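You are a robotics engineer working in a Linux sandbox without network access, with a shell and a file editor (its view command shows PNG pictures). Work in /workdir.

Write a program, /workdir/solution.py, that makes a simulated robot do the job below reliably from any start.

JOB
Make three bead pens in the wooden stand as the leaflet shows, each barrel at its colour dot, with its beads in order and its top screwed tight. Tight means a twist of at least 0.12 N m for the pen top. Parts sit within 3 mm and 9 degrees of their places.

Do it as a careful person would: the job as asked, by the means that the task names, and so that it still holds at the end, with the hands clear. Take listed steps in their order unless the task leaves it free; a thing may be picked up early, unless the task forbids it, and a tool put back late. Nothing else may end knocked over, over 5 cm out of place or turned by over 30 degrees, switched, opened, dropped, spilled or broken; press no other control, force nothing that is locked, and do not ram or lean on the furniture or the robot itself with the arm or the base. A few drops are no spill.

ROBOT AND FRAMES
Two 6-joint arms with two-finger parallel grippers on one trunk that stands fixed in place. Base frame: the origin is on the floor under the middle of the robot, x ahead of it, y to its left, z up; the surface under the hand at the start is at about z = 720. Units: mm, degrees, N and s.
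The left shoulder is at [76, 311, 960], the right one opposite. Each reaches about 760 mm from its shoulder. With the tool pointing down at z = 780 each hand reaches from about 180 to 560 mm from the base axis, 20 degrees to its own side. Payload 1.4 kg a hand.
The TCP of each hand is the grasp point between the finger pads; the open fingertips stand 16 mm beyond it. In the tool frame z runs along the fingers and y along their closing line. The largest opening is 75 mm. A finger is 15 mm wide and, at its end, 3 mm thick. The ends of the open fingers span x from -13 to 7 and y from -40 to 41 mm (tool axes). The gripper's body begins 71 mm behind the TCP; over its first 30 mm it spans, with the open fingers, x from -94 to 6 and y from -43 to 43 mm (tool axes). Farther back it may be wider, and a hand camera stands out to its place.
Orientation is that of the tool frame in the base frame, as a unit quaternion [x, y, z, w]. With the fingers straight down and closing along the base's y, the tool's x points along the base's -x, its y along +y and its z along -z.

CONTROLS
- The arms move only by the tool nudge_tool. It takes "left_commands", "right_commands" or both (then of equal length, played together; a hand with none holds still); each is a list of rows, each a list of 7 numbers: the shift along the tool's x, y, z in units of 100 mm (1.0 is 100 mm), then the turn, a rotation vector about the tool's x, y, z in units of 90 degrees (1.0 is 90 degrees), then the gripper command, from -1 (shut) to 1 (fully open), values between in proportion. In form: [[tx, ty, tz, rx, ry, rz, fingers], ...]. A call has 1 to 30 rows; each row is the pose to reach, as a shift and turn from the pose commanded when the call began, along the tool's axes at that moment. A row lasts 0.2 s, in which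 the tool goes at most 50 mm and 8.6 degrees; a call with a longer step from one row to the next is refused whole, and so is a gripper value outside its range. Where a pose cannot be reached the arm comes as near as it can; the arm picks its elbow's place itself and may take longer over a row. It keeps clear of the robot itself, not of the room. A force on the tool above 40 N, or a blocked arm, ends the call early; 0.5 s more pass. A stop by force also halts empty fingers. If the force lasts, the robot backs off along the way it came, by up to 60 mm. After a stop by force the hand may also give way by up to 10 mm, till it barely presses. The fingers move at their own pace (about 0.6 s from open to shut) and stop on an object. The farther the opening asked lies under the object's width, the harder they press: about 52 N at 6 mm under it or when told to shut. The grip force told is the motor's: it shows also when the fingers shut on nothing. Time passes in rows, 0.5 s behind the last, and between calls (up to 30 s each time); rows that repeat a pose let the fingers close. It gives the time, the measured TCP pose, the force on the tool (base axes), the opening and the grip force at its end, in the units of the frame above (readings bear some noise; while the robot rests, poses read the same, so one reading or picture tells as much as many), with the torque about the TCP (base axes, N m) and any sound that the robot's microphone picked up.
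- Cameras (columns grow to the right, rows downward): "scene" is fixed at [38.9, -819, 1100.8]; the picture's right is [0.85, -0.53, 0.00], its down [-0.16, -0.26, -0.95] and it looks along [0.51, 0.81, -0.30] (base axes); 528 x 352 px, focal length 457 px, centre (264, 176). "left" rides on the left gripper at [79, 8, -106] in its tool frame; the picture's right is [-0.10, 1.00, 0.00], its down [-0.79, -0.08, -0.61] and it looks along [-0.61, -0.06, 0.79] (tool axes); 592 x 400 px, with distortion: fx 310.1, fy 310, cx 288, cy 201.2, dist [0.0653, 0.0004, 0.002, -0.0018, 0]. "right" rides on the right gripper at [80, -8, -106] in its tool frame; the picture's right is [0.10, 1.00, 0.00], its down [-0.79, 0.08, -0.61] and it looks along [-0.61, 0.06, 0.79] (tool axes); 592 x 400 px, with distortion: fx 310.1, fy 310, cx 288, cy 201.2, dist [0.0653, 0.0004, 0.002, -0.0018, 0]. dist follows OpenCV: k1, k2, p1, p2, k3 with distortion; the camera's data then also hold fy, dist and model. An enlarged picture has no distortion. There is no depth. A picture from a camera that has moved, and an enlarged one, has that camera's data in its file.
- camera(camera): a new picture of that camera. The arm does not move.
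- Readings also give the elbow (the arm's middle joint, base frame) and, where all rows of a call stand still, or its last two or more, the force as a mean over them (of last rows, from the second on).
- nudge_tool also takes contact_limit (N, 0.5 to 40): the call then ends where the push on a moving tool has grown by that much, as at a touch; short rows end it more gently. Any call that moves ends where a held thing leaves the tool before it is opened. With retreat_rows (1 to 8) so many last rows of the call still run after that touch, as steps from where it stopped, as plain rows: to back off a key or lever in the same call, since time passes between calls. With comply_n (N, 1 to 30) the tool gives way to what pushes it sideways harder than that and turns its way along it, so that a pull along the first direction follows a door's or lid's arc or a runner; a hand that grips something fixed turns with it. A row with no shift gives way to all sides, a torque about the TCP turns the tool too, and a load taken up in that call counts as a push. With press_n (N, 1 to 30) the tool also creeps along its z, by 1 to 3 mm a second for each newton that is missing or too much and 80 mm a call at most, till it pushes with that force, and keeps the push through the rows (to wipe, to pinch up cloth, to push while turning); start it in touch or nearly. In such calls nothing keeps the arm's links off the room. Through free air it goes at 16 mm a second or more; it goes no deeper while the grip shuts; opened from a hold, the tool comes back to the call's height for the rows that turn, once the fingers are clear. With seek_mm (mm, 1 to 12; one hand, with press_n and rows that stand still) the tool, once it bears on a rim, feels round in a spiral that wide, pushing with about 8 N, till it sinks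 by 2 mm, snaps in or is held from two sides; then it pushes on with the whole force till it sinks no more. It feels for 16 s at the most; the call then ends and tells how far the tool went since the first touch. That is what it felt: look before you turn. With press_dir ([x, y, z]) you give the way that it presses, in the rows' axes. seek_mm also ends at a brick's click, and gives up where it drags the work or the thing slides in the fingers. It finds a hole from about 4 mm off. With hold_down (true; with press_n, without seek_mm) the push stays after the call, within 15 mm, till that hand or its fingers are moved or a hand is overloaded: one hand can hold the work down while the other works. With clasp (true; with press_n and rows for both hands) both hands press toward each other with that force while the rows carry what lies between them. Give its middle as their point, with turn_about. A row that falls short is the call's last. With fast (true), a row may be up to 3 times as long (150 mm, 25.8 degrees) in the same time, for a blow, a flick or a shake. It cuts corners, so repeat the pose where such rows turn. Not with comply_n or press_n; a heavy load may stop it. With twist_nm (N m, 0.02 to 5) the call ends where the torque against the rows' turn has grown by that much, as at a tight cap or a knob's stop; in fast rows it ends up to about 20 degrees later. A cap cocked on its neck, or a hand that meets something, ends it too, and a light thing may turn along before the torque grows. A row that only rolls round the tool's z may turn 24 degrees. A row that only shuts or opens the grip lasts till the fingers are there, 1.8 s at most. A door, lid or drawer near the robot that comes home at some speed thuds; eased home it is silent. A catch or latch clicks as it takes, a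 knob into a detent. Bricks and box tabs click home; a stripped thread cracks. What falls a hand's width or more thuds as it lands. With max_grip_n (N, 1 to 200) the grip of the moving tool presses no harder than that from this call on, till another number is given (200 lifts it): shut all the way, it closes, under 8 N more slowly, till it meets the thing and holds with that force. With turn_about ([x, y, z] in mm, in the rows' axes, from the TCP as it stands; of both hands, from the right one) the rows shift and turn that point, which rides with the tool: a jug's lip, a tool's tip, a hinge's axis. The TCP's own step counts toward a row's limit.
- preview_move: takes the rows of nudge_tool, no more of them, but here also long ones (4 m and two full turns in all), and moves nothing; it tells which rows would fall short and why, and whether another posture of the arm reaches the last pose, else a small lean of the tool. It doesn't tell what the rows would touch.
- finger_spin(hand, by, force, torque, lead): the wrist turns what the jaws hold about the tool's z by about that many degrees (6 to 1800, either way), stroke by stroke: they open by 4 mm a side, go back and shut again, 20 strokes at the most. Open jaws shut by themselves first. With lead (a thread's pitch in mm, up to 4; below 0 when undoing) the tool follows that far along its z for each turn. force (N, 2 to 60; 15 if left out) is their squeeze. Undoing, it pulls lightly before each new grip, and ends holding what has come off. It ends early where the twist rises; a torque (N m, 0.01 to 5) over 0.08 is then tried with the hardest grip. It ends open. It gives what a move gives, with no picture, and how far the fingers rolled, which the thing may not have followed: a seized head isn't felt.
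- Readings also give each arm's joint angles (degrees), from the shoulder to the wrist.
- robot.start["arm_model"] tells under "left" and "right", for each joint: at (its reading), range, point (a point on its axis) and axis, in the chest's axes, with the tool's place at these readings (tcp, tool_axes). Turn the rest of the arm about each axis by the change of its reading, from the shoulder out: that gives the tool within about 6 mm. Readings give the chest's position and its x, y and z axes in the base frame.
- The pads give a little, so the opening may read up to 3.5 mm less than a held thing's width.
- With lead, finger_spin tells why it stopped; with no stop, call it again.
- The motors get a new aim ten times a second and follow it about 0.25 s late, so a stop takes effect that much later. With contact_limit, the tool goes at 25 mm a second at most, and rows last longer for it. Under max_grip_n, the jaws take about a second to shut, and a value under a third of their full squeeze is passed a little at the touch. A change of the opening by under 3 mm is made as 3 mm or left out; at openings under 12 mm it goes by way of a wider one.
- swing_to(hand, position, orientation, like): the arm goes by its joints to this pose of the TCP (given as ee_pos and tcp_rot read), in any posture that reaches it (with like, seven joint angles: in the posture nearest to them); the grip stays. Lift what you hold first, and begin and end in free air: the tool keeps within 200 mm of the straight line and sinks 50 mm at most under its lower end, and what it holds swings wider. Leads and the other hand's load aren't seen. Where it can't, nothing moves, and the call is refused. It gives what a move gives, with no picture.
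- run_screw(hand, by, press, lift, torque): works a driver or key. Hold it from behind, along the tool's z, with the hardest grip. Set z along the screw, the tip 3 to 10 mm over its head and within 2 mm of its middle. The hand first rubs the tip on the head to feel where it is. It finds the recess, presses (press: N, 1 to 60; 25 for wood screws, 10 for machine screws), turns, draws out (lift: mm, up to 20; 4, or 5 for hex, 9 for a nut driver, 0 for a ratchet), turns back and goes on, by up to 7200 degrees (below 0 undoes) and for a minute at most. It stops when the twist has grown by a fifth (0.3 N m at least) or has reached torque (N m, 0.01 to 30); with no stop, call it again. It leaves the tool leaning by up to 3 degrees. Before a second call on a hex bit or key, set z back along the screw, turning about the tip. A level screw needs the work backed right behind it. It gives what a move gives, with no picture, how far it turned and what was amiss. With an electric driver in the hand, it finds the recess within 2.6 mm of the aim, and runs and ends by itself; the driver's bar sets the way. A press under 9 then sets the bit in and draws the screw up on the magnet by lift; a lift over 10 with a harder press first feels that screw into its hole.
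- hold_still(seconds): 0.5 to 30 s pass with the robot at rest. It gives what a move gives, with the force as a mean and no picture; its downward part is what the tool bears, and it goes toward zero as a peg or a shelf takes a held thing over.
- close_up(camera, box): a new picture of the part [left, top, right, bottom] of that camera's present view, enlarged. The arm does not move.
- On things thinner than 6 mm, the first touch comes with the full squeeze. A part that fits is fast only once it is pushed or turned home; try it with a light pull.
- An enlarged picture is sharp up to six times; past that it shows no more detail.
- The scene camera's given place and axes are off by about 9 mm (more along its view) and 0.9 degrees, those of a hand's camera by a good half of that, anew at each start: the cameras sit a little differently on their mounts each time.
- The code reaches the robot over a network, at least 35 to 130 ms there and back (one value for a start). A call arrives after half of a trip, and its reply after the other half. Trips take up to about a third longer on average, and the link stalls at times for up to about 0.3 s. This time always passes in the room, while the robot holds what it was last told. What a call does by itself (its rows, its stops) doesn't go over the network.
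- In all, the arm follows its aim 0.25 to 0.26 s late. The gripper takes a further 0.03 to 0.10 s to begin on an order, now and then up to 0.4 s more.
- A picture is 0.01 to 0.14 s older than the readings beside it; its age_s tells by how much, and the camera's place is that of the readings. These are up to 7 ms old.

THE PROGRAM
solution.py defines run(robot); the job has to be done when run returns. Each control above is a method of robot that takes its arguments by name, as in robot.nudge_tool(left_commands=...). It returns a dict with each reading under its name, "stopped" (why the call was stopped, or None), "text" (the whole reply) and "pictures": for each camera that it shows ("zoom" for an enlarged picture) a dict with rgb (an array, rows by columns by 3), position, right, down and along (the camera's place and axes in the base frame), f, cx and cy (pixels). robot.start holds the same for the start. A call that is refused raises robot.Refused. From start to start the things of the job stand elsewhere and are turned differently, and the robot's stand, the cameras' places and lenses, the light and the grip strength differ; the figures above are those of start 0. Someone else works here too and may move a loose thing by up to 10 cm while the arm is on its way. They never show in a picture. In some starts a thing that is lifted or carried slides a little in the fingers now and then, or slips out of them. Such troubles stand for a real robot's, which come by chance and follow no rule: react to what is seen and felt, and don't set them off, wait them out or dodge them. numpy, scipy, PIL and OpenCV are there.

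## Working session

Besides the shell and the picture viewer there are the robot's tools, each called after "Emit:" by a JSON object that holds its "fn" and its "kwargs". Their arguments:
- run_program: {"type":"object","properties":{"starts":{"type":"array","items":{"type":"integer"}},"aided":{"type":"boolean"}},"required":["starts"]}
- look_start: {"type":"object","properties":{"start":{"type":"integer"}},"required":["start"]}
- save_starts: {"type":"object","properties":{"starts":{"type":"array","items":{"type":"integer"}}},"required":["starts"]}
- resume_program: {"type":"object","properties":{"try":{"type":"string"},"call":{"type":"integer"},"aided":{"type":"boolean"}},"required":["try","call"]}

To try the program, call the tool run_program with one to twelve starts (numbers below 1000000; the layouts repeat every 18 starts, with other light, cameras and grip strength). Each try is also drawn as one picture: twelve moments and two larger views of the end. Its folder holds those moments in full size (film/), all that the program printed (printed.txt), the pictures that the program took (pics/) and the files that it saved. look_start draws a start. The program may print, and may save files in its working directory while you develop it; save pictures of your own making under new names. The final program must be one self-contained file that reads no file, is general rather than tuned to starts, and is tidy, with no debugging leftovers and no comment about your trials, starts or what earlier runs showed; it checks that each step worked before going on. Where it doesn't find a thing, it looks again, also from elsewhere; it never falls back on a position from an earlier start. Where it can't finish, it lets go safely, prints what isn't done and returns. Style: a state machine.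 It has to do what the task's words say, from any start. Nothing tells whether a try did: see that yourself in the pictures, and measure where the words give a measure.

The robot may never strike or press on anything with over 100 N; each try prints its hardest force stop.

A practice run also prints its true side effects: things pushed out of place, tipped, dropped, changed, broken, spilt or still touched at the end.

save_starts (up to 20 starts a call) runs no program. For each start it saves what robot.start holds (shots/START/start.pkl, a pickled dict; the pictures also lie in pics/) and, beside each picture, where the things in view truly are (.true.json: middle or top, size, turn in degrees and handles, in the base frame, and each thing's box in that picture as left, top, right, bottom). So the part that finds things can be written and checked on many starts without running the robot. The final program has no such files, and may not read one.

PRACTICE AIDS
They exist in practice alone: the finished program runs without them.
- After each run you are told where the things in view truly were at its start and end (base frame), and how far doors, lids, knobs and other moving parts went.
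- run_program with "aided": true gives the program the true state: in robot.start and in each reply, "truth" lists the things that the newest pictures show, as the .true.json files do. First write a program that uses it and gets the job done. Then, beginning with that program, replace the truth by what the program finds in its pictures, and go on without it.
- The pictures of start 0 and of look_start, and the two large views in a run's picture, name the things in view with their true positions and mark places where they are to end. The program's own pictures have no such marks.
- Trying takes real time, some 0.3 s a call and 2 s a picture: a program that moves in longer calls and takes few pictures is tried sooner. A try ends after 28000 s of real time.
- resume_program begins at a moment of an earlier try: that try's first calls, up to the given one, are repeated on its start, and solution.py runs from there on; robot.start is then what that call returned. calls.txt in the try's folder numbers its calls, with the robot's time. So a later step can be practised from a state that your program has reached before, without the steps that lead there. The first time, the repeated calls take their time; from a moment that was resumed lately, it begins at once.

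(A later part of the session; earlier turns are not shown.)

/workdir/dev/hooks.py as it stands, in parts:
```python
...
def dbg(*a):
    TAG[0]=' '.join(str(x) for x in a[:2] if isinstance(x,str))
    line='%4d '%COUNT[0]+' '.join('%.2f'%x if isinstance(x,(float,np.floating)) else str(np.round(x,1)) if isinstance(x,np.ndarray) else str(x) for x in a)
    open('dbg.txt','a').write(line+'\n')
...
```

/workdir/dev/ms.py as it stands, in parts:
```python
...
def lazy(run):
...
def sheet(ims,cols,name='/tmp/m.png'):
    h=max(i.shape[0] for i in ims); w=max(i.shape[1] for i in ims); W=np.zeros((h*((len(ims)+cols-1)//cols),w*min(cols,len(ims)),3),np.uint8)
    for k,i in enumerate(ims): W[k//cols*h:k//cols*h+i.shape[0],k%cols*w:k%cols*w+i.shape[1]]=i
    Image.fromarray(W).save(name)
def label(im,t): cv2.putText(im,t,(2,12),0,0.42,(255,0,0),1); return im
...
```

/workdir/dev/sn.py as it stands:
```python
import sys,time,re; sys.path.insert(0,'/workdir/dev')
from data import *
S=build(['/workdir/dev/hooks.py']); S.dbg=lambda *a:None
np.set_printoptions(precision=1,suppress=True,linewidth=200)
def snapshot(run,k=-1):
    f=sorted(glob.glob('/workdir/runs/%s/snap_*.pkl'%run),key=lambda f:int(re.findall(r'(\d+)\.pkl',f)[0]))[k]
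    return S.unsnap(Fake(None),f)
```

```bash
cd /workdir/dev; for s in 110 111 119 122 123 124; do echo "=== $s"; grep -B9 "no room to turn\|did not stay on" ../runs/041_start$s/dbg.txt | sed 's/np.float64//g' | cut -c1-140; grep "stance\|holder" ../runs/041_start$s/dbg.txt| cut -c1-140; done
```

```text
=== 110
1037   top 0.71 [-2.7 -0.3]
1041   top 0.62 [-2.9 -0.7]
1041   centre [-2.7  1.5 -1.6] [(0.0), (0.4), (0.2), (0.5), (-0.1), (-0.8)]
1055 stroke [0.2 0.6 1.5] [ 1.4 -4.5  1.1] 81 M 0.44 w 20.0 [-3.2 -5.9 -0.4] 90.00 11.85 ['the left forearm leant on something, up to 12 N']
1059 stroke [ 0.2 -1.3 -0.1] [ 1.1 -1.2  0.3] 78 M 0.01 w 20.0 [-4.2 -5.3 -1.7] 90.00 11.85 ['the left forearm leant on something, up to 17 
1063 stroke [ 0.4  0.7 -0.1] [ 0.4 -1.9 -1.6] 78 M 0.04 w 20.0 [-5.1 -4.1 -1.2] 90.00 11.85 ['the left forearm leant on something, up to 13 
1067 stroke [ 0.  -0.7  0.7] [-1.6 -0.7  0.2] 78 M 0.07 w 11.3 [-4.8 -5.4 -0.2] 90.00 11.85 []
1071 stroke [ 0.7  0.6 -1.5] [-0.7 -0.1 -1.7] 78 M 0.21 w 11.0 [-3.2 -4.   0.4] 90.00 11.85 []
1075 stroke [1.  0.2 0.7] [-0.7 -0.1  0.5] 78 M 0.18 w 11.0 [-3.5 -4.8 -0.8] 90.00 11.85 []
1081 TROUBLE the right hand has no room to turn
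1020 stance left 20.00 15.00 90.00 0.00
1028 holder waist [ 1.7 -0.4  0. ] True [ 0.4 -0.4 -0.1] 9.20 55.90 [ 0.5 -1.5  0.1]
1100 stance left -80.00 35.00 110.00 20.00
1108 holder waist [ 0.  -6.1 -3.5] True [ 0.5 -0.5  0.5] 9.20 56.30 [-0.2  1.  -0.1]
1227 stance left -10.00 10.00 90.00 0.00
1235 holder waist [ 3.   0.  -2.9] True [-0.4 -0.8  0.9] 9.20 56.10 [-1.2  0.1 -0.2]
1392 stance left -0.00 5.00 40.00 -50.00
1400 holder waist [ 1.8 -0.6  0. ] True [ 0.5 -0.3  1.2] 9.20 55.50 [-1.2  1.7  0.2]
=== 111
2122 STATE choose pink None 3325.80
2122 STATE screw teal None 3325.80
2123 merit [1.1 1.2 1.2 1.9 2.4 6.9]
2123 stance left 20.00 0.00 60.00 -30.00
2132 holder waist [1.4 0.5 0. ] True [ 0.1 -0.2 -0.3] 9.20 58.80 [-0.3  0.9 -0.3]
2137   top 0.73 [ 1.2 -1.7]
2141   top 0.71 [-0.2 -2.7]
2145   top 0.76 [-1.  -2.8]
2145   centre [-2.8 -0.2 -0.2] [(0.2), (-0.5), (-0.1), (0.2), (0.2), (0.4)]
2153 TROUBLE the right hand has no room to turn
1904 stance left 20.00 0.00 30.00 -60.00
1914 holder waist [1.5 1.9 0. ] True [ 0.8 -1.2  0.1] 9.20 58.70 [ 0.1 -0.4  0. ]
2123 stance left 20.00 0.00 60.00 -30.00
2132 holder waist [1.4 0.5 0. ] True [ 0.1 -0.2 -0.3] 9.20 58.80 [-0.3  0.9 -0.3]
2172 stance right -20.00 10.00 -30.00 -120.00
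2181 holder waist [ 4.4 -2.2  0. ] True [0.2 0.9 0.1] 9.20 58.90 [0.6 0.  0.7]
=== 119
1636 stroke [-0.2 -0.8  0.4] [-0.4  0.2  0.9] 60 M 0.09 w 11.2 [-3.7  2.4 -0.2] 50.00 -10.00 []
1640 stroke [ 0.4 -1.4  0.6] [0.2 0.3 0.8] 59 M 0.11 w 11.2 [-3.4  2.8  0.5] 50.00 -10.00 []
1646 stroke [ 1.1 -0.4  1.3] [0.2 0.2 1.2] 59 M 0.09 w 10.9 [-5.1  3.6  0.4] 50.00 -10.00 []
1650 stroke [ 1.3 -0.1 -0.1] [0.2 0.4 1. ] 59 M 0.05 w 10.9 [-4.1  3.2 -0.2] 50.00 -10.00 []
1656 stroke [-0.9  0.5 -1.2] [-0.6  0.1  0.4] 60 M 0.10 w 11.2 [-4.7  1.8 -0.2] 50.00 -10.00 []
1662 stroke [-0.9  0.7  0.4] [-1.5  1.   0.7] 60 M 0.11 w 11.2 [-4.7  3.3 -0.1] 50.00 -10.00 []
1666 stroke [-0.6  0.8  1.2] [-0.3  1.   0.7] 60 M 0.12 w 11.2 [-5.2  4.  -0.1] 50.00 -10.00 []
1670 stroke [-0.2  1.1 -0.1] [1.3 0.1 1.4] 58 M 0.24 w 11.2 [-4.1  2.6 -1.1] 50.00 -10.00 []
1674 stroke [-0.8 -0.1 -1.4] [-2.1  1.3 -1.8] 45 M 0.15 w 17.2 [-5.6  4.5  0.6] 35.00 -10.00 []
1674 TROUBLE the fingers did not stay on the top of the teal pen
--
1699 holder waist [ 4.5  3.1 -1.4] True [-0.4 -0.4 -0.6] 9.20 53.40 [0.2 0.1 0.1]
1704   top 0.74 [-4.1  3.4]
1708   top 0.76 [1.9 5.1]
1712   top 0.79 [-1.3  3.7]
1712   centre [ 5.6  3.5 -2.3] [(0.2), (0.1), (-0.4), (-0.8), (-0.1), (0.8)]
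1720 stroke [-1.3 -0.7 -1.2] [1.3 0.3 2.1] 50 M 0.06 w 21.1 [-3.8  3.   0. ] 50.00 0.00 []
1724 stroke [-0.6  0.3 -0.5] [2.4 0.3 1.5] 50 M 0.05 w 21.1 [-4.4  3.6 -0.2] 50.00 0.00 []
1730 stroke [-0.5 -0.5 -1.1] [1.2 1.  0.5] 49 M 0.04 w 21.1 [-5.   3.2 -1.4] 50.00 0.00 []
1734 stroke [ 0.7  0.6 -0. ] [ 1.9 -0.6 -0.4] 43 M 0.32 w 11.2 [-4.7  2.8  0.3] 45.00 0.00 []
1739 TROUBLE the left hand has no room to turn
1487 stance right 20.00 0.00 50.00 -10.00
1495 holder waist [ 1.7  1.4 -0.3] True [ 0.8 -0.   0.2] 9.20 52.90 [-0.7 -0.2 -0.4]
1692 stance right 30.00 0.00 50.00 0.00
1699 holder waist [ 4.5  3.1 -1.4] True [-0.4 -0.4 -0.6] 9.20 53.40 [0.2 0.1 0.1]
1757 stance right 10.00 0.00 40.00 -20.00
1765 holder waist [ 0.6 -0.2 -1.8] True [-0.4  0.7 -0.8] 9.20 53.00 [-0.5 -1.   0.8]
1814 stance left -20.00 5.00 30.00 -60.00
1822 holder waist [ 4.   2.  -2.8] True [-0.7 -2.5  0.5] 9.20 53.20 [-0.7 -0.1  1. ]
=== 122
1605 stroke [-0.5  0.7  0.7] [ 1.1 -0.9  1.3] 70 M 0.10 w 11.2 [5.2 2.2 0.4] 50.00 -20.00 []
1609 stroke [-0.7 -0.8 -0.6] [-0.3  0.2 -0.7] 69 M 0.07 w 10.9 [6.2 1.8 0.8] 50.00 -20.00 []
1613 stroke [-0.3  0.4  0.1] [-0.4 -0.4 -0.5] 70 M 0.06 w 11.1 [ 6.6  1.9 -0.2] 50.00 -20.00 []
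1625 stroke [ 1.1  0.5 -0. ] [ 1.8 -1.   0.5] 70 M 0.05 w 11.1 [ 5.   2.1 -0.5] 50.00 -20.00 []
1633 stroke [-0.  -0.1  0.7] [-0.1 -0.5  0.4] 70 M 0.08 w 11.1 [5.9 1.9 2.4] 50.00 -20.00 []
1639 stroke [ 1.1  0.8 -1. ] [ 1.9 -0.6 -0.5] 70 M 0.07 w 11.2 [ 4.7  1.2 -0.5] 50.00 -20.00 []
1645 stroke [-1.9  0.  -0.9] [-1.   0.  -1.1] 69 M 0.07 w 10.9 [5.7 2.2 0.4] 50.00 -20.00 []
1651 stroke [ 0.5  0.2 -0.3] [ 0.7 -0.3 -0.2] 69 M 0.17 w 11.2 [7.1 2.5 0.5] 50.00 -20.00 []
1657 stroke [-0.8 -0.3  0.2] [-0.5 -0.1  0.4] 44 M 0.19 w 11.1 [6.2 1.3 1.2] 25.00 -20.00 []
1660 TROUBLE the right hand has no room to turn
--
1689 holder waist [ 5.8 -0.9 -2.5] True [-0.2 -0.1 -0.3] 9.10 57.10 [-1.3 -0.7 -1. ]
1694   top 0.58 [-5.8  2.4]
1698   top 0.61 [3.6 3.6]
1702   top 0.64 [-1.2  5.3]
1702   centre [ 7.4  1.6 -2.4] [(0.2), (0.4), (0.2), (0.4), (-0.3), (-0.6)]
1712 stroke [-0.7 -0.9 -1.6] [-1.3  3.2 -2. ] 80 M 0.05 w 21.1 [5.1 2.7 0.7] 40.00 -40.00 []
1718 stroke [ 0.2 -0.2 -1.3] [-1.   1.3 -2.5] 80 M 0.06 w 21.1 [ 2.7  1.7 -0.4] 40.00 -40.00 []
1722 stroke [-0.6 -0.3 -0.6] [-0.1  4.  -3.7] 79 M 0.05 w 21.1 [5.1 2.9 0. ] 40.00 -40.00 []
1730 stroke [-0.  -0.2  0.2] [ 0.5  0.3 -0.3] 43 M 0.26 w 11.1 [3.9 2.  0.7] 5.00 -40.00 []
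1733 TROUBLE the right hand has no room to turn
1068 stance left -100.00 35.00 90.00 0.00
1078 holder waist [ 4.7 -3.8 -3.3] True [-0.9 -0.4  0.8] 9.00 57.50 [2.6 0.8 0.6]
1205 stance left 10.00 10.00 40.00 -20.00
1215 holder waist [ 2.7 -0.5 -1.5] True [-0.1 -0.6  0.3] 9.10 56.90 [-1.3  0.8  0.2]
1472 stance left 10.00 5.00 50.00 -20.00
1482 holder waist [ 3.1 -1.2 -2.8] True [ 0.4 -0.4  0.9] 9.00 57.10 [-0.9  0.8  1.8]
1680 stance left -0.00 5.00 40.00 -40.00
1689 holder waist [ 5.8 -0.9 -2.5] True [-0.2 -0.1 -0.3] 9.10 57.10 [-1.3 -0.7 -1. ]
1753 stance left -10.00 5.00 20.00 -30.00
1761 holder waist [ 0.7 -1.  -2.8] True [ 0.6 -0.4  0.5] 9.00 56.90 [-1.2  1.1  0.8]
=== 123
1326 STATE screw teal None 1836.10
1327 merit [10.7 11.9 13.2 14.1 14.1 14.5 14.7 16.2 17.  18.  20.6 26.1 29.8 47.2 84.3]
1327 stance right 30.00 40.00 0.00 -80.00
1335 holder waist [ 0.4  4.4 -3. ] True [-0.5 -0.4  0.2] 9.00 51.10 [-0.3 -0.3  1. ]
1340   top 0.69 [ 4.9 -1.1]
1344   top 0.44 [-1.2 -4.8]
1348   top 0.77 [ 3.  -1.7]
1348   centre [-4.9  0.6 -0.3] [(-0.1), (0.3), (-0.1), (-0.3)]
1356 stroke [1.  1.1 1.1] [-0.5 -2.1 -0.2] 80 M 0.06 w 21.2 [-6.3  2.5 -2.4] 0.00 -80.00 []
1370 TROUBLE the left hand has no room to turn
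--
1664 stroke [-0.6 -0.2 -0.6] [-1.1  0.3  0.3] 29 M 0.05 w 11.1 [0.2 0.2 3.9] 80.00 50.00 []
1668 stroke [-0.6  0.5  0.5] [-0.8  1.1  1.6] 29 M 0.07 w 11.3 [ 1.  -1.3  4. ] 80.00 50.00 []
1676 stroke [0.9 0.7 1.5] [0.2 1.  2.6] 29 M 0.11 w 11.1 [0.5 0.  4.7] 80.00 50.00 []
1680 stroke [ 1.2 -0.4 -1.3] [-1.1  0.2 -0.5] 29 M 0.13 w 11.1 [0.7 0.1 3.9] 80.00 50.00 []
1686 stroke [0.1 0.2 1.5] [-0.4  1.1  2.7] 29 M 0.09 w 11.2 [0.8 0.4 4.8] 80.00 50.00 []
1690 stroke [-0.3 -0.5 -0.5] [-0.9  0.1  1. ] 29 M 0.12 w 11.1 [ 1.1 -0.5  4. ] 80.00 50.00 []
1694 stroke [ 1.4 -0.5 -0.3] [-1.   0.4  0.7] 29 M 0.08 w 11.1 [ 0.5 -0.1  5.3] 80.00 50.00 []
1698 stroke [-0.2 -0.2  0.6] [-0.9  1.4  1.8] 29 M 0.13 w 11.3 [-0.2 -0.9  4.5] 80.00 50.00 []
1714 stroke [ 0.4 -0.3 -3. ] [-0.6  0.6 -1.6] 29 M 0.11 w 11.1 [ 0.4 -0.1  5.5] 80.00 50.00 []
1728 TROUBLE the right hand has no room to turn
1028 stance left -80.00 60.00 60.00 20.00
1047 holder waist [ 1.  -2.5 -1.7] False [0.8 0.9 1.7] 9.10 50.90 [-2.3 -0.8  0.5]
1327 stance right 30.00 40.00 0.00 -80.00
1335 holder waist [ 0.4  4.4 -3. ] True [-0.5 -0.4  0.2] 9.00 51.10 [-0.3 -0.3  1. ]
1388 stance left -30.00 55.00 80.00 50.00
1398 holder waist [ 5.4 -4.8 -6. ] True [-0.4 -0.4 -0.3] 9.00 51.00 [-0.4  0.8 -0.3]
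1746 stance right 20.00 40.00 -10.00 -80.00
1755 holder waist [-0.7  4.1 -4. ] True [-0.7  0.1 -1. ] 9.00 51.10 [ 0.  -0.4  1.5]
1826 stance right 90.00 50.00 -10.00 -70.00
1833 holder waist [ 8.3  4.9 -6. ] True [-0.2 -0.3 -0.9] 9.20 50.70 [-4.4 -0.1  0.8]
=== 124
1412   centre [-0.8 -0.6  1.9] [(0.0), (0.7), (0.2), (0.2), (-0.3), (-0.9)]
1424 stroke [ 1.8 -0.   0.1] [-2.1 -0.7 -5.5] 26 M 0.03 w 21.1 [6.3 2.2 0.5] 3.48 -20.00 []
1428 stroke [ 0.9 -0.5 -0.6] [-6.1 -0.1 -3.4] 23 M 0.03 w 21.1 [6.2 2.5 0.3] 3.48 -20.00 []
1432 stroke [-0.3  0.2  0.5] [-6.  -0.9 -3. ] 23 M 0.05 w 21.1 [ 3.9  0.9 -0.1] 3.48 -20.00 []
1436 stroke [ 1.7 -0.5  1.5] [2.4 0.2 2.4] 24 M 0.05 w 10.9 [6.8 0.7 0.9] 3.48 -20.00 []
1440 stroke [ 1.9  0.3 -1.5] [2.1 0.4 0.1] 23 M 0.06 w 11.2 [6.3 1.6 0.4] 3.48 -20.00 []
1444 stroke [0.8 0.8 0. ] [0.4 0.6 1.3] 23 M 0.03 w 10.7 [ 6.1  2.4 -0.7] 3.48 -20.00 []
1450 stroke [1.9 0.6 1.3] [2.  0.5 1.9] 23 M 0.11 w 10.7 [6.9 2.4 1.9] 3.48 -20.00 []
1458 stroke [3.  1.2 3.1] [-0.8  2.7  6.6] 23 M 0.03 w 0.0 [5.8 1.7 4.3] 3.48 -20.00 []
1458 TROUBLE the fingers did not stay on the top of the purple pen
--
1695 stroke [ 0.7 -1.5  1.3] [ 0.7 -4.   0.9] 30 M 0.07 w 10.9 [-4.4  1.  -0.9] -40.00 -70.00 []
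1699 stroke [-0.  -0.6  0.7] [-0.2 -2.6  0.6] 30 M 0.09 w 10.9 [-1.8  1.4 -2.4] -40.00 -70.00 []
1703 stroke [1.  1.  0.8] [ 0.4 -2.8  0.9] 30 M 0.07 w 11.0 [-4.3  1.4 -2.2] -40.00 -70.00 []
1713 stroke [-0.1 -1.1  1. ] [ 0.3 -3.5  1. ] 30 M 0.04 w 11.0 [-4.9  1.9 -0.6] -40.00 -70.00 []
1717 stroke [-0.4 -1.2  0.3] [ 0.8 -4.1  3.9] 30 M 0.06 w 10.6 [-4.7  1.1 -2.4] -40.00 -70.00 []
1721 stroke [-1.7 -0.  -1.3] [-0.2 -1.8 -1.1] 30 M 0.10 w 11.0 [-4.2  1.6 -2.6] -40.00 -70.00 []
1725 stroke [ 0.4  0.1 -0.5] [ 0.3 -3.1  1.6] 30 M 0.06 w 10.9 [-4.4  0.8 -3.1] -40.00 -70.00 []
1733 stroke [0.7 0.  0.9] [-0.  -2.9  1.8] 30 M 0.09 w 10.9 [-2.9  0.9 -0.2] -40.00 -70.00 []
1745 stroke [-0.4  0.4 -0.4] [ 0.3 -2.2 -0.3] 30 M 0.06 w 11.0 [-2.5  1.   0.5] -40.00 -70.00 []
1759 TROUBLE the left hand has no room to turn
1083 stance left -100.00 35.00 80.00 -10.00
1092 holder waist [ 5.4 -4.1 -2.9] True [-0.4 -0.1  0.3] 8.80 58.40 [-1.1  1.1  0.9]
1237 stance left -30.00 20.00 100.00 10.00
1245 holder waist [ 2.  -0.8 -0.3] True [ 0.2 -0.3  0.3] 9.10 57.70 [-0.2 -0.6  0.3]
1387 stance left -0.00 5.00 20.00 -20.00
1399 holder waist [ 2.  -1.5 -0.1] True [ 0.2 -0.4  0.2] 9.10 57.70 [-0.1  1.4 -1.1]
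1478 stance right 70.00 55.00 -40.00 -70.00
1489 holder waist [ 4.   4.2 -0.5] True [0.  0.2 0. ] 9.10 57.50 [-1.1 -0.8  0.2]
1779 stance left -30.00 25.00 90.00 50.00
1789 holder waist [ 1.4  1.5 -1.1] True [ 0.3 -0.3  0.1] 9.00 58.00 [-0.8  0.7 -0.1]
```

```bash
cd /workdir; cat src/20_view.py src/30_find.py
```

```text
# ---------------------------------------------------------------- pictures

class View:
    """A picture of a hand camera, placed in the room by that arm's present calibration."""

    def __init__(self, arm, q, picture):
        self.arm, self.q = arm, q
        self.rgb = np.asarray(picture["rgb"])
        self.f = picture["f"]
        self.centre = np.array([picture["cx"], picture["cy"]]) - 0.5
        self.size = np.array(self.rgb.shape[1::-1])
        self.place()

    def place(self):
        self.at, self.axes = self.arm.camera_pose(self.q)

    def project(self, points):
        local = (points - self.at) @ self.axes
        return self.centre + self.f * local[..., :2] / np.maximum(local[..., 2:], 1.0)

    def ray(self, pixels):
        flat = (np.asarray(pixels, float) - self.centre) / self.f
        return unit(np.concatenate([flat, np.ones_like(flat[..., :1])], -1) @ self.axes.T)

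    def on_level(self, pixels, z):
        ray = self.ray(pixels)
        return self.at + ray * ((z - self.at[2]) / np.minimum(ray[..., 2:], -1e-3))

    def planes(self, pixel):
        """The upright and the sloping plane through a pixel's ray, each as its normal and a point."""
        ray = self.ray(pixel)
        right = unit(np.cross(ray, UP))
        return [(right, self.at), (np.cross(right, ray), self.at)]

    def scale(self, point):
        """Pixels per mm at a point."""
        return self.f / np.maximum((point - self.at) @ self.axes[:, 2], 1.0)

    def shows(self, points, margin=0.0):
        """Whether points lie in the picture, with a margin in mm."""
        pixels, border = self.project(points), margin * self.scale(points)[..., None]
        return np.all((pixels >= border) & (pixels <= self.size - 1 - border), axis=-1)

    def warp(self, corner, across, down, shape):
        """The picture on a flat grid of the room, in units of the mat's colour."""
        lens = np.array([[self.f, 0, self.centre[0]], [0, self.f, self.centre[1]], [0, 0, 1]])
        grid = lens @ self.axes.T @ np.c_[across, down, corner - self.at]
        middle = corner + across * shape[0] / 2 + down * shape[1] / 2
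        shrink = self.scale(middle) * np.linalg.norm(across)
        rgb = self.rgb.astype(np.float32)
        if shrink > 1.3:
            rgb = cv2.GaussianBlur(rgb, (0, 0), 0.4 * shrink)
        flat = cv2.warpPerspective(rgb, grid, tuple(int(n) for n in shape),
                                   flags=cv2.INTER_LINEAR | cv2.WARP_INVERSE_MAP, borderMode=cv2.BORDER_REPLICATE)
        return flat / np.float32(self.arm.white)


class Plan:
    """A view laid onto a level plane of the room."""

    def __init__(self, view, z, detail, bounds=BENCH):
        self.view, self.detail = view, detail
        corners = view.on_level(np.array([[0, 0], [1, 0], [0, 1], [1, 1]]) * (view.size - 1), z)[:, :2]
        low, high = np.clip(corners.min(0), *bounds), np.clip(corners.max(0), *bounds)
        self.corner = np.r_[low, z]
        shape = np.maximum((high - low) * detail, 8)
        self.image = view.warp(self.corner, np.array([1, 0, 0]) / detail, np.array([0, 1, 0]) / detail, shape)

    def points(self, columns, rows):
        return self.corner + np.stack([columns, rows, np.zeros_like(rows)], -1) / self.detail

    def peaks(self, score, least, apart, margin):
        """The places of the score's peaks, the highest first."""
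        size = 2 * int(apart * self.detail) + 1
        rows, columns = np.nonzero((score > least) & (score >= cv2.dilate(score, np.ones((size, size)))))
        order = np.argsort(-score[rows, columns])
        points = self.points(columns[order], rows[order])
        return points[self.view.shows(points, margin)]


class Patch:
    """The part of a view round a point, seen square on, upright and at a fixed scale.

    Places in it are given in mm to the right of and above that point.
    """

    def __init__(self, view, point, half=(20.0, 20.0), detail=4.0):
        self.view, self.point, self.detail = view, point, detail
        self.distance = np.linalg.norm(point - view.at)
        self.along = (point - view.at) / self.distance
        self.right = unit(np.cross(self.along, UP))
        self.up = np.cross(self.right, self.along)
        self.middle = np.rint(np.array(half) * detail)
        self.image = view.warp(self.room(self.middle * [-1, 1] / detail), self.right / detail,
                               -self.up / detail, 2 * self.middle + 1)

    def room(self, places):
        return self.point + places[..., :1] * self.right + places[..., 1:] * self.up

    def flat(self, points):
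        out = points - self.view.at
        return np.stack([out @ self.right, out @ self.up], -1) * (self.distance / (out @ self.along))[..., None]

    def pixel(self, places):
        return self.view.project(self.room(places))

    def sample(self, places, image=None):
        image = self.image if image is None else image
        grid = np.float32(self.middle + places * [1, -1] * self.detail).reshape(1, -1, 2)
        values = cv2.remap(image, grid, None, cv2.INTER_LINEAR, borderMode=cv2.BORDER_REPLICATE)
        return values.reshape(places.shape[:-1] + image.shape[2:])

    def blurred(self, mm):
        return cv2.GaussianBlur(self.image, (0, 0), mm * self.detail)

    def shifted(self, image, places, reach):
        """For each place the square of the image round it."""
        span = int(reach * self.detail)
        padded = np.pad(image, [(span, span)] * 2 + [(0, 0)] * (image.ndim - 2), mode="edge")
        at = np.clip(np.rint(self.middle + places * [1, -1] * self.detail), 0, 2 * self.middle).astype(int)
        return np.array([padded[row:row + 2 * span + 1, column:column + 2 * span + 1] for column, row in at])

    def summit(self, score):
        """The shift at which a square of scores is highest, and that score."""
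        at, best = summit(score)
        return (at - len(score) // 2) * [1, -1] / self.detail, best

    @cached_property
    def slopes(self):
        """The structure tensor of the colours (right-right, right-up, up-up)."""
        down, across = np.gradient(self.blurred(1 / self.detail) * self.detail, axis=(0, 1))
        return np.stack([(across * across).mean(-1), -(across * down).mean(-1), (down * down).mean(-1)], -1)

    def outside(self, places):
        """An image that is 0 within a polygon and 1 outside it."""
        mask = np.ones(self.image.shape[:2], np.float32)
        return cv2.fillPoly(mask, [np.int32(np.rint(self.middle + places * [1, -1] * self.detail))], 0)

    def edges(self, places, normals, reach, faint=0.04):
        """For each place and each shift, how clear an edge with that place's normal shows there."""
        xx, xy, yy = np.moveaxis(self.shifted(self.slopes, places, reach), -1, 0)
        nx, ny = np.float32(normals).T[:, :, None, None]
        square = nx * nx * xx + 2 * nx * ny * xy + ny * ny * yy
        strength = np.sqrt(xx + yy)
        return np.clip(3 * square / (xx + yy + 1e-9) - 2, 0, 1) * strength / (strength + faint)

    def match(self, places, normals, reach):
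        """The shift at which an outline lies best on the edges, and the share of it that does."""
        return self.summit(self.edges(places, normals, reach).mean(0))


def summit(score):
    """Column and row of the highest score, between the pixels, and that score."""
    row, column = np.unravel_index(score.argmax(), score.shape)
    near = np.pad(score, 1, mode="reflect")[row:row + 3, column:column + 3]
    fine = [(a - c) / min(2 * (a - 2 * b + c), -1e-9) for a, b, c in (near[1], near[:, 1])]
    return np.array([column, row]) + fine, score[row, column]


def moved(planes, shift):
    return [(normal, at + shift) for normal, at in planes]


def meeting(planes, guess, leeway=(8.0, 8.0, 8.0)):
    """The point that lies best on the planes, and near the guess where they leave it free."""
    normals = np.array([normal for normal, _ in planes])
    misses = np.array([normal @ (at - guess) for normal, at in planes])
    return guess + np.linalg.solve(normals.T @ normals + np.diag((0.3 / np.array(leeway)) ** 2), normals.T @ misses)


def rim(places, count=56):
    """Evenly spaced points on the convex outline of places, and their outward normals."""
    hull = cv2.convexHull(np.float32(places))[:, 0].astype(float)
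    hull = np.vstack([hull, hull[:1]])
    run = np.r_[0, np.cumsum(np.linalg.norm(np.diff(hull, axis=0), axis=1))]

    def walk(lead):
        stops = (np.arange(count) + lead) % count * run[-1] / count
        return np.c_[np.interp(stops, run, hull[:, 0]), np.interp(stops, run, hull[:, 1])]

    return walk(0), unit(walk(0.4) - walk(-0.4)) @ np.array([[0, -1], [1, 0]])


def beyond(outline, places):
    """How far places lie outside a convex outline."""
    points, normals = outline
    return ((places[:, None] - points) * normals).sum(-1).max(1)

# ---------------------------------------------------------------- finding things in a view

@dataclass
class Seen:
    """A thing in a view: anchor is the point of it that shows at pixel."""
    kind: str
    view: View
    pixel: np.ndarray
    anchor: np.ndarray
    score: float
    axis: np.ndarray = None


def mat_colour(views):
    pixels = np.vstack([view.rgb[::4, ::4].reshape(-1, 3) for view in views]).astype(float)
    plain = (pixels.min(1) > 0.72 * pixels.max(1)) & (pixels.max(1) > 70)
    return np.median(pixels[plain], 0)


def colour_gap(colours, reference):
    """How unlike two colours are, with little weight on their brightness."""
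    gap = np.log(colours + 0.15) - np.log(np.asarray(reference) + 0.15)
    shade = gap.mean(-1, keepdims=True)
    return np.linalg.norm(gap - 0.72 * shade, axis=-1)


def likeness(colours, reference, full=0.7):
    """1 where a colour has the reference's hue and the share full of its depth, 0 for greys and other hues."""
    tint, wanted = (np.log(c + 0.15) - np.log(c + 0.15).mean(-1, keepdims=True)
                    for c in (colours, np.float32(reference)))
    share = tint @ wanted / (wanted @ wanted)
    stray = np.linalg.norm(tint - share[..., None] * wanted, axis=-1) / np.linalg.norm(wanted)
    return np.clip((share - 0.8 * stray) / full, 0, 1)


def barrel_likeness(colours, kind):
    """The likeness to a barrel, whose gloss may pale it to almost the colour of the light."""
    return likeness(colours / LIGHT, KINDS[kind][1] / LIGHT, 0.4)


def dark_spots(view, z, radius, least):
    """Places on a level where a dark disc of this radius has a brighter ring all round it."""
    plan = Plan(view, z, 4 / radius)
    light = np.log(cv2.GaussianBlur(plan.image.max(-1), (0, 0), 1.5) + 0.06)
    ring = np.zeros((15, 15), np.uint8)
    cv2.circle(ring, (7, 7), 7, 1)
    return plan.peaks(cv2.erode(light, ring) - light, least, 2 * radius, 1.8 * radius)


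def lumps(view):
    """Places on the mat where something small and compact shows."""
    plan = Plan(view, MAT_Z + 7, 1.5)
    down, across = np.gradient(cv2.GaussianBlur(plan.image, (0, 0), 0.8), axis=(0, 1))
    xx, xy, yy = (cv2.GaussianBlur((a * b).mean(-1), (0, 0), 7) for a, b in
                  ((across, across), (across, down), (down, down)))
    return plan.peaks(np.sqrt(np.abs((xx + yy) / 2 - np.hypot((xx - yy) / 2, xy))), 0.008, 8, 6)


def hole_in(patch, mouth, radius, reach):
    """Where a dark upright hole near mouth shows in the patch, and how much darker than its rim it is."""
    def ring(size):
        return patch.flat(mouth + circle(size * radius, count=20))

    light = patch.blurred(radius / 8).max(-1)
    inner, outer = (patch.shifted(np.sqrt(light), ring(size), reach).mean(0) for size in (0.75, 1.3))
    shift, _ = patch.summit(outer - inner)
    dark, bright = (patch.sample(ring(size) + shift, light) + 0.06 for size in (0.5, 1.7))
    return patch.flat(mouth) + shift, np.log(np.quantile(bright, 0.1) / np.median(dark))


def fit_outline(patch, centre, shape, reach, axis=UP):
    """The shift, the score and the facing at which a part's outline fits best."""
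    facings = np.arange(0, 60, 10) if shape is FACETED and abs(axis[2]) > 0.9 else [heading(axis)]
    return max((patch.match(*rim(patch.flat(centre + shape.hull(facing) @ frame(axis).T)), reach) + (facing,)
                for facing in facings), key=lambda fit: fit[1])


def fit_pair(patch, hulls, reach):
    """The shift and the score at which the common outline of two things fits best."""
    rims = [np.array(rim(patch.flat(hull))) for hull in hulls]
    bare = [own[:, beyond(other, own[0]) > 0] for own, other in zip(rims, rims[::-1])]
    return patch.match(*np.hstack(bare), reach)


def body_colour(patch, place, radius):
    return np.median(patch.sample(place + np.vstack([circle(k * radius)[:, :2] for k in (0.4, 0.6, 0.8)])), 0)


def upright_bead(view, mouth):
    """The bead whose hole shows near mouth, or None."""
    patch = Patch(view, mouth, (20, 22))
    place, depth = hole_in(patch, mouth, BORE, 1.5)
    if depth < 0.5:
        return None
    pixel, best = patch.pixel(place), None
    colour = body_colour(patch, place + patch.flat(mouth - 5 * UP), 6.5)
    for kind, (shape, reference) in KINDS.items():
        gap = colour_gap(colour, reference)
        if gap < 0.45 and shape is not CAP:
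            anchor = view.on_level(pixel, MAT_Z + shape.height / 2 + shape.mouth)
            score = fit_outline(patch, anchor - shape.mouth * UP, shape, 0.75)[1] - 0.35 * gap
            if best is None or score > best.score:
                best = Seen(kind, view, pixel, anchor, score, UP)
    return best if best and best.score > 0.3 and view.shows(best.anchor - 4 * UP, 6) else None


def upright_beads(view):
    beads = (upright_bead(view, mouth) for mouth in dark_spots(view, MAT_Z + 12, BORE, 0.25)[:25])
    return [bead for bead in beads if bead]


def part_near(view, kind, centre, reach):
    """A part of this kind that lies any way up, by its outline and its colour; or None."""
    shape, reference = KINDS[kind]
    patch = Patch(view, centre, (14 + reach, 15 + reach))
    if shape in (ROUND, FACETED):
        shift, score = patch.match(*rim(circle(7.8)[:, :2]), reach)
    else:
        shift, score, _ = fit_outline(patch, centre, shape, reach)
    if score < 0.25 or colour_gap(body_colour(patch, shift, 0.4 * shape.width), reference) > 0.4:
        return None
    if shape is CAP:
        light = patch.sample(shift + np.vstack([circle(r)[:, :2] for r in (1.5, 3, 4.5)])).mean(-1)
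        if light.std() < 0.12 * light.mean():
            return None
        fits = [fit_outline(patch, centre, CAP, reach, lying)[:2] for lying in level(np.arange(0, 180, 15))]
        shift, score = max(fits + [(shift, score)], key=lambda fit: fit[1])
    if score < 0.33 or not view.shows(patch.room(shift), 8):
        return None
    return Seen(kind, view, patch.pixel(shift), view.on_level(patch.pixel(shift), centre[2]), score)


def is_grey(kind):
    return np.ptp(KINDS[kind][1]) < 0.2


def likely_places(view, kind):
    """Where a view shows a blob of a kind's colour or, for the grey kinds, any lump."""
    if is_grey(kind):
        return lumps(view)
    plan = Plan(view, MAT_Z + 7, 1.0)
    like = likeness(plan.image, KINDS[kind][1])
    return plan.peaks(cv2.GaussianBlur(like, (0, 0), 3) - cv2.GaussianBlur(like, (0, 0), 12), 0.25, 8, 6)


def resting_axis(sightings, shape):
    """The axis of a part in close views, toward its upper or closed end, and how well its outline then fits."""
    slopes = {ROUND: (35, 46, 57, 68, 79, 90), FACETED: (51, 90)}.get(shape, (90,))
    axes = [UP, -UP] + [turn(UP, yaw) @ turn((0, 1, 0), slope) @ UP for slope in slopes for yaw in range(0, 360, 10)]
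    outlines, holes = np.zeros((2, len(axes)))
    for seen in sightings:
        patch = Patch(seen.view, seen.anchor, detail=6.0)
        light = patch.blurred(0.25).max(-1) + 0.06
        for k, axis in enumerate(axes):
            shift, score, _ = fit_outline(patch, seen.anchor, shape, 1.5, axis)
            outlines[k] += score / len(sightings)
            for end in (-1,) if shape is CAP else (-1, 1):
                rings = (seen.anchor + circle(size * BORE, end * shape.mouth) @ frame(axis).T for size in (0.5, 1.6))
                inner, outer = (patch.sample(patch.flat(ring) + shift, light) for ring in rings)
                hole = np.clip(np.log(np.quantile(outer, 0.2) / np.median(inner)), 0, 0.8) - 0.2
                holes[k] += hole * np.clip(-3 * end * axis @ patch.along - 0.5, 0, 1) / len(sightings)
    best = np.argmax(outlines + holes / (1 if shape is ROUND else 3))
    dbg('  axis', np.round(axes[best], 2).tolist(), outlines[best], holes[best], outlines[:2])
    return axes[best] if shape is CAP or axes[best][2] > -0.5 else UP, outlines[best]


def likest(colour, kinds, most):
    """The kind that has this colour, or None."""
    gap, kind = min((colour_gap(colour, KINDS[kind][1]), kind) for kind in kinds)
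    return kind if gap < most else None


def sockets(view):
    """The holes of the stand, each named after the colour of its dot."""
    found = []
    for mouth in dark_spots(view, STAND_TOP_Z - 1, SOCKET_RADIUS, 0.6)[:8]:
        patch = Patch(view, mouth, (30, 45))
        place, depth = hole_in(patch, mouth, SOCKET_RADIUS, 2.5)
        wood = patch.sample(place + patch.flat(mouth + circle(13.0)))
        if depth < 0.7 or np.quantile(colour_gap(wood, (1.0, 0.72, 0.42)), 0.8) > 0.3:
            continue
        pixel = patch.pixel(place)
        anchor = view.on_level(pixel, STAND_TOP_Z - 1)
        dot = anchor + DOT_FROM_SOCKET + np.linspace(-14, 14, 15)[:, None] * UP
        colours = patch.sample(patch.flat(dot))
        colour = np.median(colours[np.argsort(colours[:, 2] / colours.sum(1))[-5:]], 0)
        kind = likest(colour * 0.9 / colour.max(), LEAFLET, 0.5)
        if kind and view.shows(dot[7], 5):
            found.append(Seen(kind + " socket", view, pixel, anchor, depth))
    return found


def barrel_near(view, kind, end, reach, axis=-UP, leans=(0,)):
    """The end of a barrel's coloured part, which runs from there along axis; or None."""
    patch = Patch(view, end, (36 + reach, 36 + reach) if len(leans) > 1 else (12 + reach, 34 + reach))
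    like, best = barrel_likeness(patch.blurred(0.2), kind), (0.25, None, None)
    for lean in leans:
        way = turn(patch.along, lean) @ axis
        side = unit(np.cross(patch.along, way))
        arc = np.radians(np.linspace(-55, 55, 10))[:, None]
        outward = np.vstack([np.repeat([side, -side], 12, 0), np.sin(arc) * side + np.cos(arc) * np.cross(side, way)
                             * -np.sign(np.cross(side, way) @ patch.along)])
        lengths = np.r_[np.tile(np.linspace(2, 32, 12), 2), np.zeros(10)]
        places = patch.flat(end + BARREL_RADIUS * outward + lengths[:, None] * way)
        normals = unit(patch.flat(end + np.vstack([outward[:24], np.tile(-way, (10, 1))])))
        inner, outer = (patch.shifted(like, places + k * normals, reach) for k in (-0.9, 0.9))
        shift, step = patch.summit((inner - outer).mean(0))
        body = patch.sample(patch.flat(end + np.arange(8, 32, 3)[:, None] * way) + shift, like)
        if step > best[0] and np.median(body) > 0.5:
            best = step, patch.pixel(shift), way
    step, pixel, way = best
    if way is None or not view.shows(end, 8):
        return None
    return Seen(kind + " barrel", view, pixel, view.on_level(pixel, end[2]), step, way)


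def barrels_near(view, neck):
    """The upright barrels that have their necks level with this one and within 150 mm of it."""
    plan = Plan(view, neck[2], 1.0, neck[:2] + [[-150], [150]])
    levels = [view.warp(plan.corner - down * UP, *np.eye(3)[:2], plan.image.shape[1::-1])
              for down in (-12, 6, 14, 22, 30, 38)]
    found = []
    for kind in LEAFLET:
        like = [barrel_likeness(image, kind) for image in levels]
        score = cv2.GaussianBlur(np.min(like[1:], 0) - like[0], (0, 0), 1.5)
        barrels = [barrel_near(view, kind, point, 8) for point in plan.peaks(score, 0.3, 20, 8)[:3]]
        found += sorted(filter(None, barrels), key=lambda seen: seen.score)[-1:]
    return found


def fingertip(view, side, width):
    """One fingertip against a light ground; its anchor is in the tool's frame."""
    detail = 6
    tip = FINGERTIP * [1, side, 1] + [0, side * width / 2, 0]
    p, rot = view.arm.true_pose(view.q)
    corner, outward, back = p + rot @ (tip + [0, -20 * side, 26]), side * rot[:, 1] / detail, -rot[:, 2] / detail
    light = view.warp(corner, outward, back, (40 * detail, 52 * detail)).max(-1)
    ground = cv2.dilate(cv2.GaussianBlur(light, (0, 0), 2), np.ones((15, 15)))
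    dark = np.clip((0.85 - light / np.maximum(ground, 0.5)) / 0.55, 0, 1)
    _, labels = cv2.connectedComponents(np.uint8(dark > 0.5))
    dark *= cv2.dilate(np.uint8(np.isin(labels, labels[-1]) & (labels > 0)), np.ones((7, 7)))
    y, z = np.meshgrid(np.arange(-30, 31) / detail, np.arange(-24, 31) / detail)
    wedge = np.clip(0.5 + 2.5 * np.minimum.reduce([z, 1.4 + 0.28 * z - y, 1.4 + 0.12 * z + y]), 0, 1)
    misfit = cv2.matchTemplate(dark, np.float32(wedge), cv2.TM_SQDIFF) / wedge.sum()
    (column, row), score = summit(-misfit)
    if score < -0.25:
        return None
    return Seen("tip", view, view.project(corner + (column + 30) * outward + (row + 24) * back), tip, 1 + score)


def rod_near(view, tip, length, reach, end=True):
    """The tip of an upright rod of which so much is bare, or None. Without its end in view only sideways."""
    patch = Patch(view, tip, (6 + reach, length + 8), detail=7.0)
    drop, best = -patch.flat(tip - length * UP)[1], (0, None)
    for lean in np.arange(-0.06, 0.061, 0.02) if length > 12 else [0.0]:
        def sides(heights):
            places = np.array([(lean * h + side * ROD_RADIUS, h) for h in heights for side in (-1, 1)])
            return patch.edges(places, np.tile([1, 0], (len(places), 1)), reach, 0.08).reshape(len(heights), 2, -1)

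        score = sides(np.linspace(-drop, -1.5, 12)).mean(0).prod(0) ** 0.5
        side = int(np.sqrt(len(score)))
        if end:
            dome = level(np.arange(30, 151, 20))[:, :2]
            cap = patch.edges(dome * [1.3, 1.5] - [0, 1.4], dome, reach, 0.08).mean(0).ravel()
            score = 0.7 * score + 0.3 * cap - 0.25 * sides(np.linspace(0.6, 2.4, 4)).mean((0, 1))
        else:
            score = score - np.repeat(np.abs(np.arange(side) - side // 2), side)
        shift, score = patch.summit(score.reshape(side, side))
        best = max(best, (score, shift), key=lambda fit: fit[0])
    return Seen("rod", view, patch.pixel(best[1]), tip, best[0]) if best[0] > 0.45 else None


def finger_ends(width):
    """The corners of both fingers' last stretch, in the tool's frame."""
    return (FINGER_END + [0, width / 2, 0]) * np.array([[[1, 1, 1]], [[1, -1, 1]]])


def finger_likeness(patch, sure):
    """1 where a patch is as dark and as dull as a finger, which is known to show at the sure places."""
    image = patch.blurred(0.25)
    red, green, blue = np.moveaxis(image, -1, 0)
    hue, tint = (green - np.minimum(red, blue)) / (green + 0.1), np.ptp(image, axis=-1) / (image.max(-1) + 0.1)
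    hue = hue - np.clip(np.median(patch.sample(sure, hue)), 0, 0.08)
    return np.clip([(0.09 - hue) / 0.07, (0.42 - tint) / 0.15, (0.75 - green) / 0.25], 0, 1).prod(0)


def fingers_near(patch, p, rot, width, part):
    """The shift at which a hand's fingers fit best round a part's outline, a score, and the nearer one's outline."""
    reach, near = 12, 1 if (patch.view.at - p) @ rot[:, 1] > 0 else -1
    ends = p + finger_ends(width)[::near] @ rot.T
    rims = [np.array(rim(patch.flat(end), 120)) for end in ends]
    tips = [outline[:, np.linalg.norm(outline[0] - patch.flat(end[:4].mean(0)), axis=1) < 18]
            for outline, end in zip(rims, ends)]
    places, normals = np.hstack([tip[:, np.minimum(beyond(other, tip[0]), beyond(part, tip[0])) > 1]
                                 for tip, other in zip(tips, rims[::-1])])
    like = finger_likeness(patch, patch.flat(ends[0][4:].mean(0)) + circle(4)[:, :2])
    steps = [patch.shifted(like, places - k * normals, reach) - patch.shifted(like, places + k * normals, reach)
             for k in (0.5, 2.0)]
    shift, score = patch.summit(np.mean(steps, (0, 1)) + patch.edges(*tips[0], reach, 0.02).mean(0))
    return shift, score / 2, rims[0][0] + 0.6 * rims[0][1] + shift


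def arc_near(patch, centre, shape, axis, cover, weight):
    """The shift and score of as much of a part's outline as is not covered; a 2 x 2 weight counts against shifts."""
    reach, fits, bare = 6, [], patch.outside(cover)
    steps = np.linspace(-reach, reach, 2 * int(reach * patch.detail) + 1)
    shifts = np.stack(np.meshgrid(steps, -steps), -1)
    unlikely = 0.1 * (shifts @ weight * shifts).sum(-1)
    for facing in np.arange(0, 60, 10) if shape is FACETED else [0]:
        places, normals = rim(patch.flat(centre + shape.hull(facing) @ frame(axis).T))
        shows = patch.shifted(bare, places, reach)
        clear = ((patch.edges(places, normals, reach, 0.02) - 0.25) * shows).sum(0)
        fits.append(patch.summit(clear / np.sqrt(shows.sum(0) + 4) - unlikely))
    return max(fits, key=lambda fit: fit[1])
```

```bash
cd /workdir; grep -B3 "not to be seen from the side" runs/041_start116/dbg.txt runs/041_start119/dbg.txt | grep TROUBLE | cut -c1-100; cd dev; cat > v2.py <<'EOF'
from ms import *
import sys,re
ims=[]
for run in ('041_start116','041_start119'):
    L,V,view=lazy(run)
    for l in open('/workdir/runs/%s/dbg.txt'%run):
        if 'from the side' in l:
            n=int(l.split()[0]); im=np.array(Image.open(V[n][0]).convert('RGB').resize((400,270))); ims.append(label(im,'%s %d'%(run[-3:],n)))
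sheet(ims,4)
EOF
python3 v2.py
```

```text
runs/041_start116/dbg.txt: 861 TROUBLE the left hand is not to be seen from the side
runs/041_start116/dbg.txt: 877 TROUBLE the left hand is not to be seen from the side
runs/041_start116/dbg.txt: 961 TROUBLE the left hand is not to be seen from the side
runs/041_start116/dbg.txt: 999 TROUBLE the left hand is not to be seen from the side
runs/041_start119/dbg.txt: 492 TROUBLE the left hand is not to be seen from the side
runs/041_start119/dbg.txt: 529 TROUBLE the left hand is not to be seen from the side
runs/041_start119/dbg.txt: 582 TROUBLE the left hand is not to be seen from the side
runs/041_start119/dbg.txt: 764 TROUBLE the left hand is not to be seen from the side
runs/041_start119/dbg.txt: 793 TROUBLE the left hand is not to be seen from the side
runs/041_start119/dbg.txt: 843 TROUBLE the left hand is not to be seen from the side
runs/041_start119/dbg.txt: 870 TROUBLE the left hand is not to be seen from the side
runs/041_start119/dbg.txt: 922 TROUBLE the left hand is not to be seen from the side
runs/041_start119/dbg.txt: 949 TROUBLE the left hand is not to be seen from the side
```

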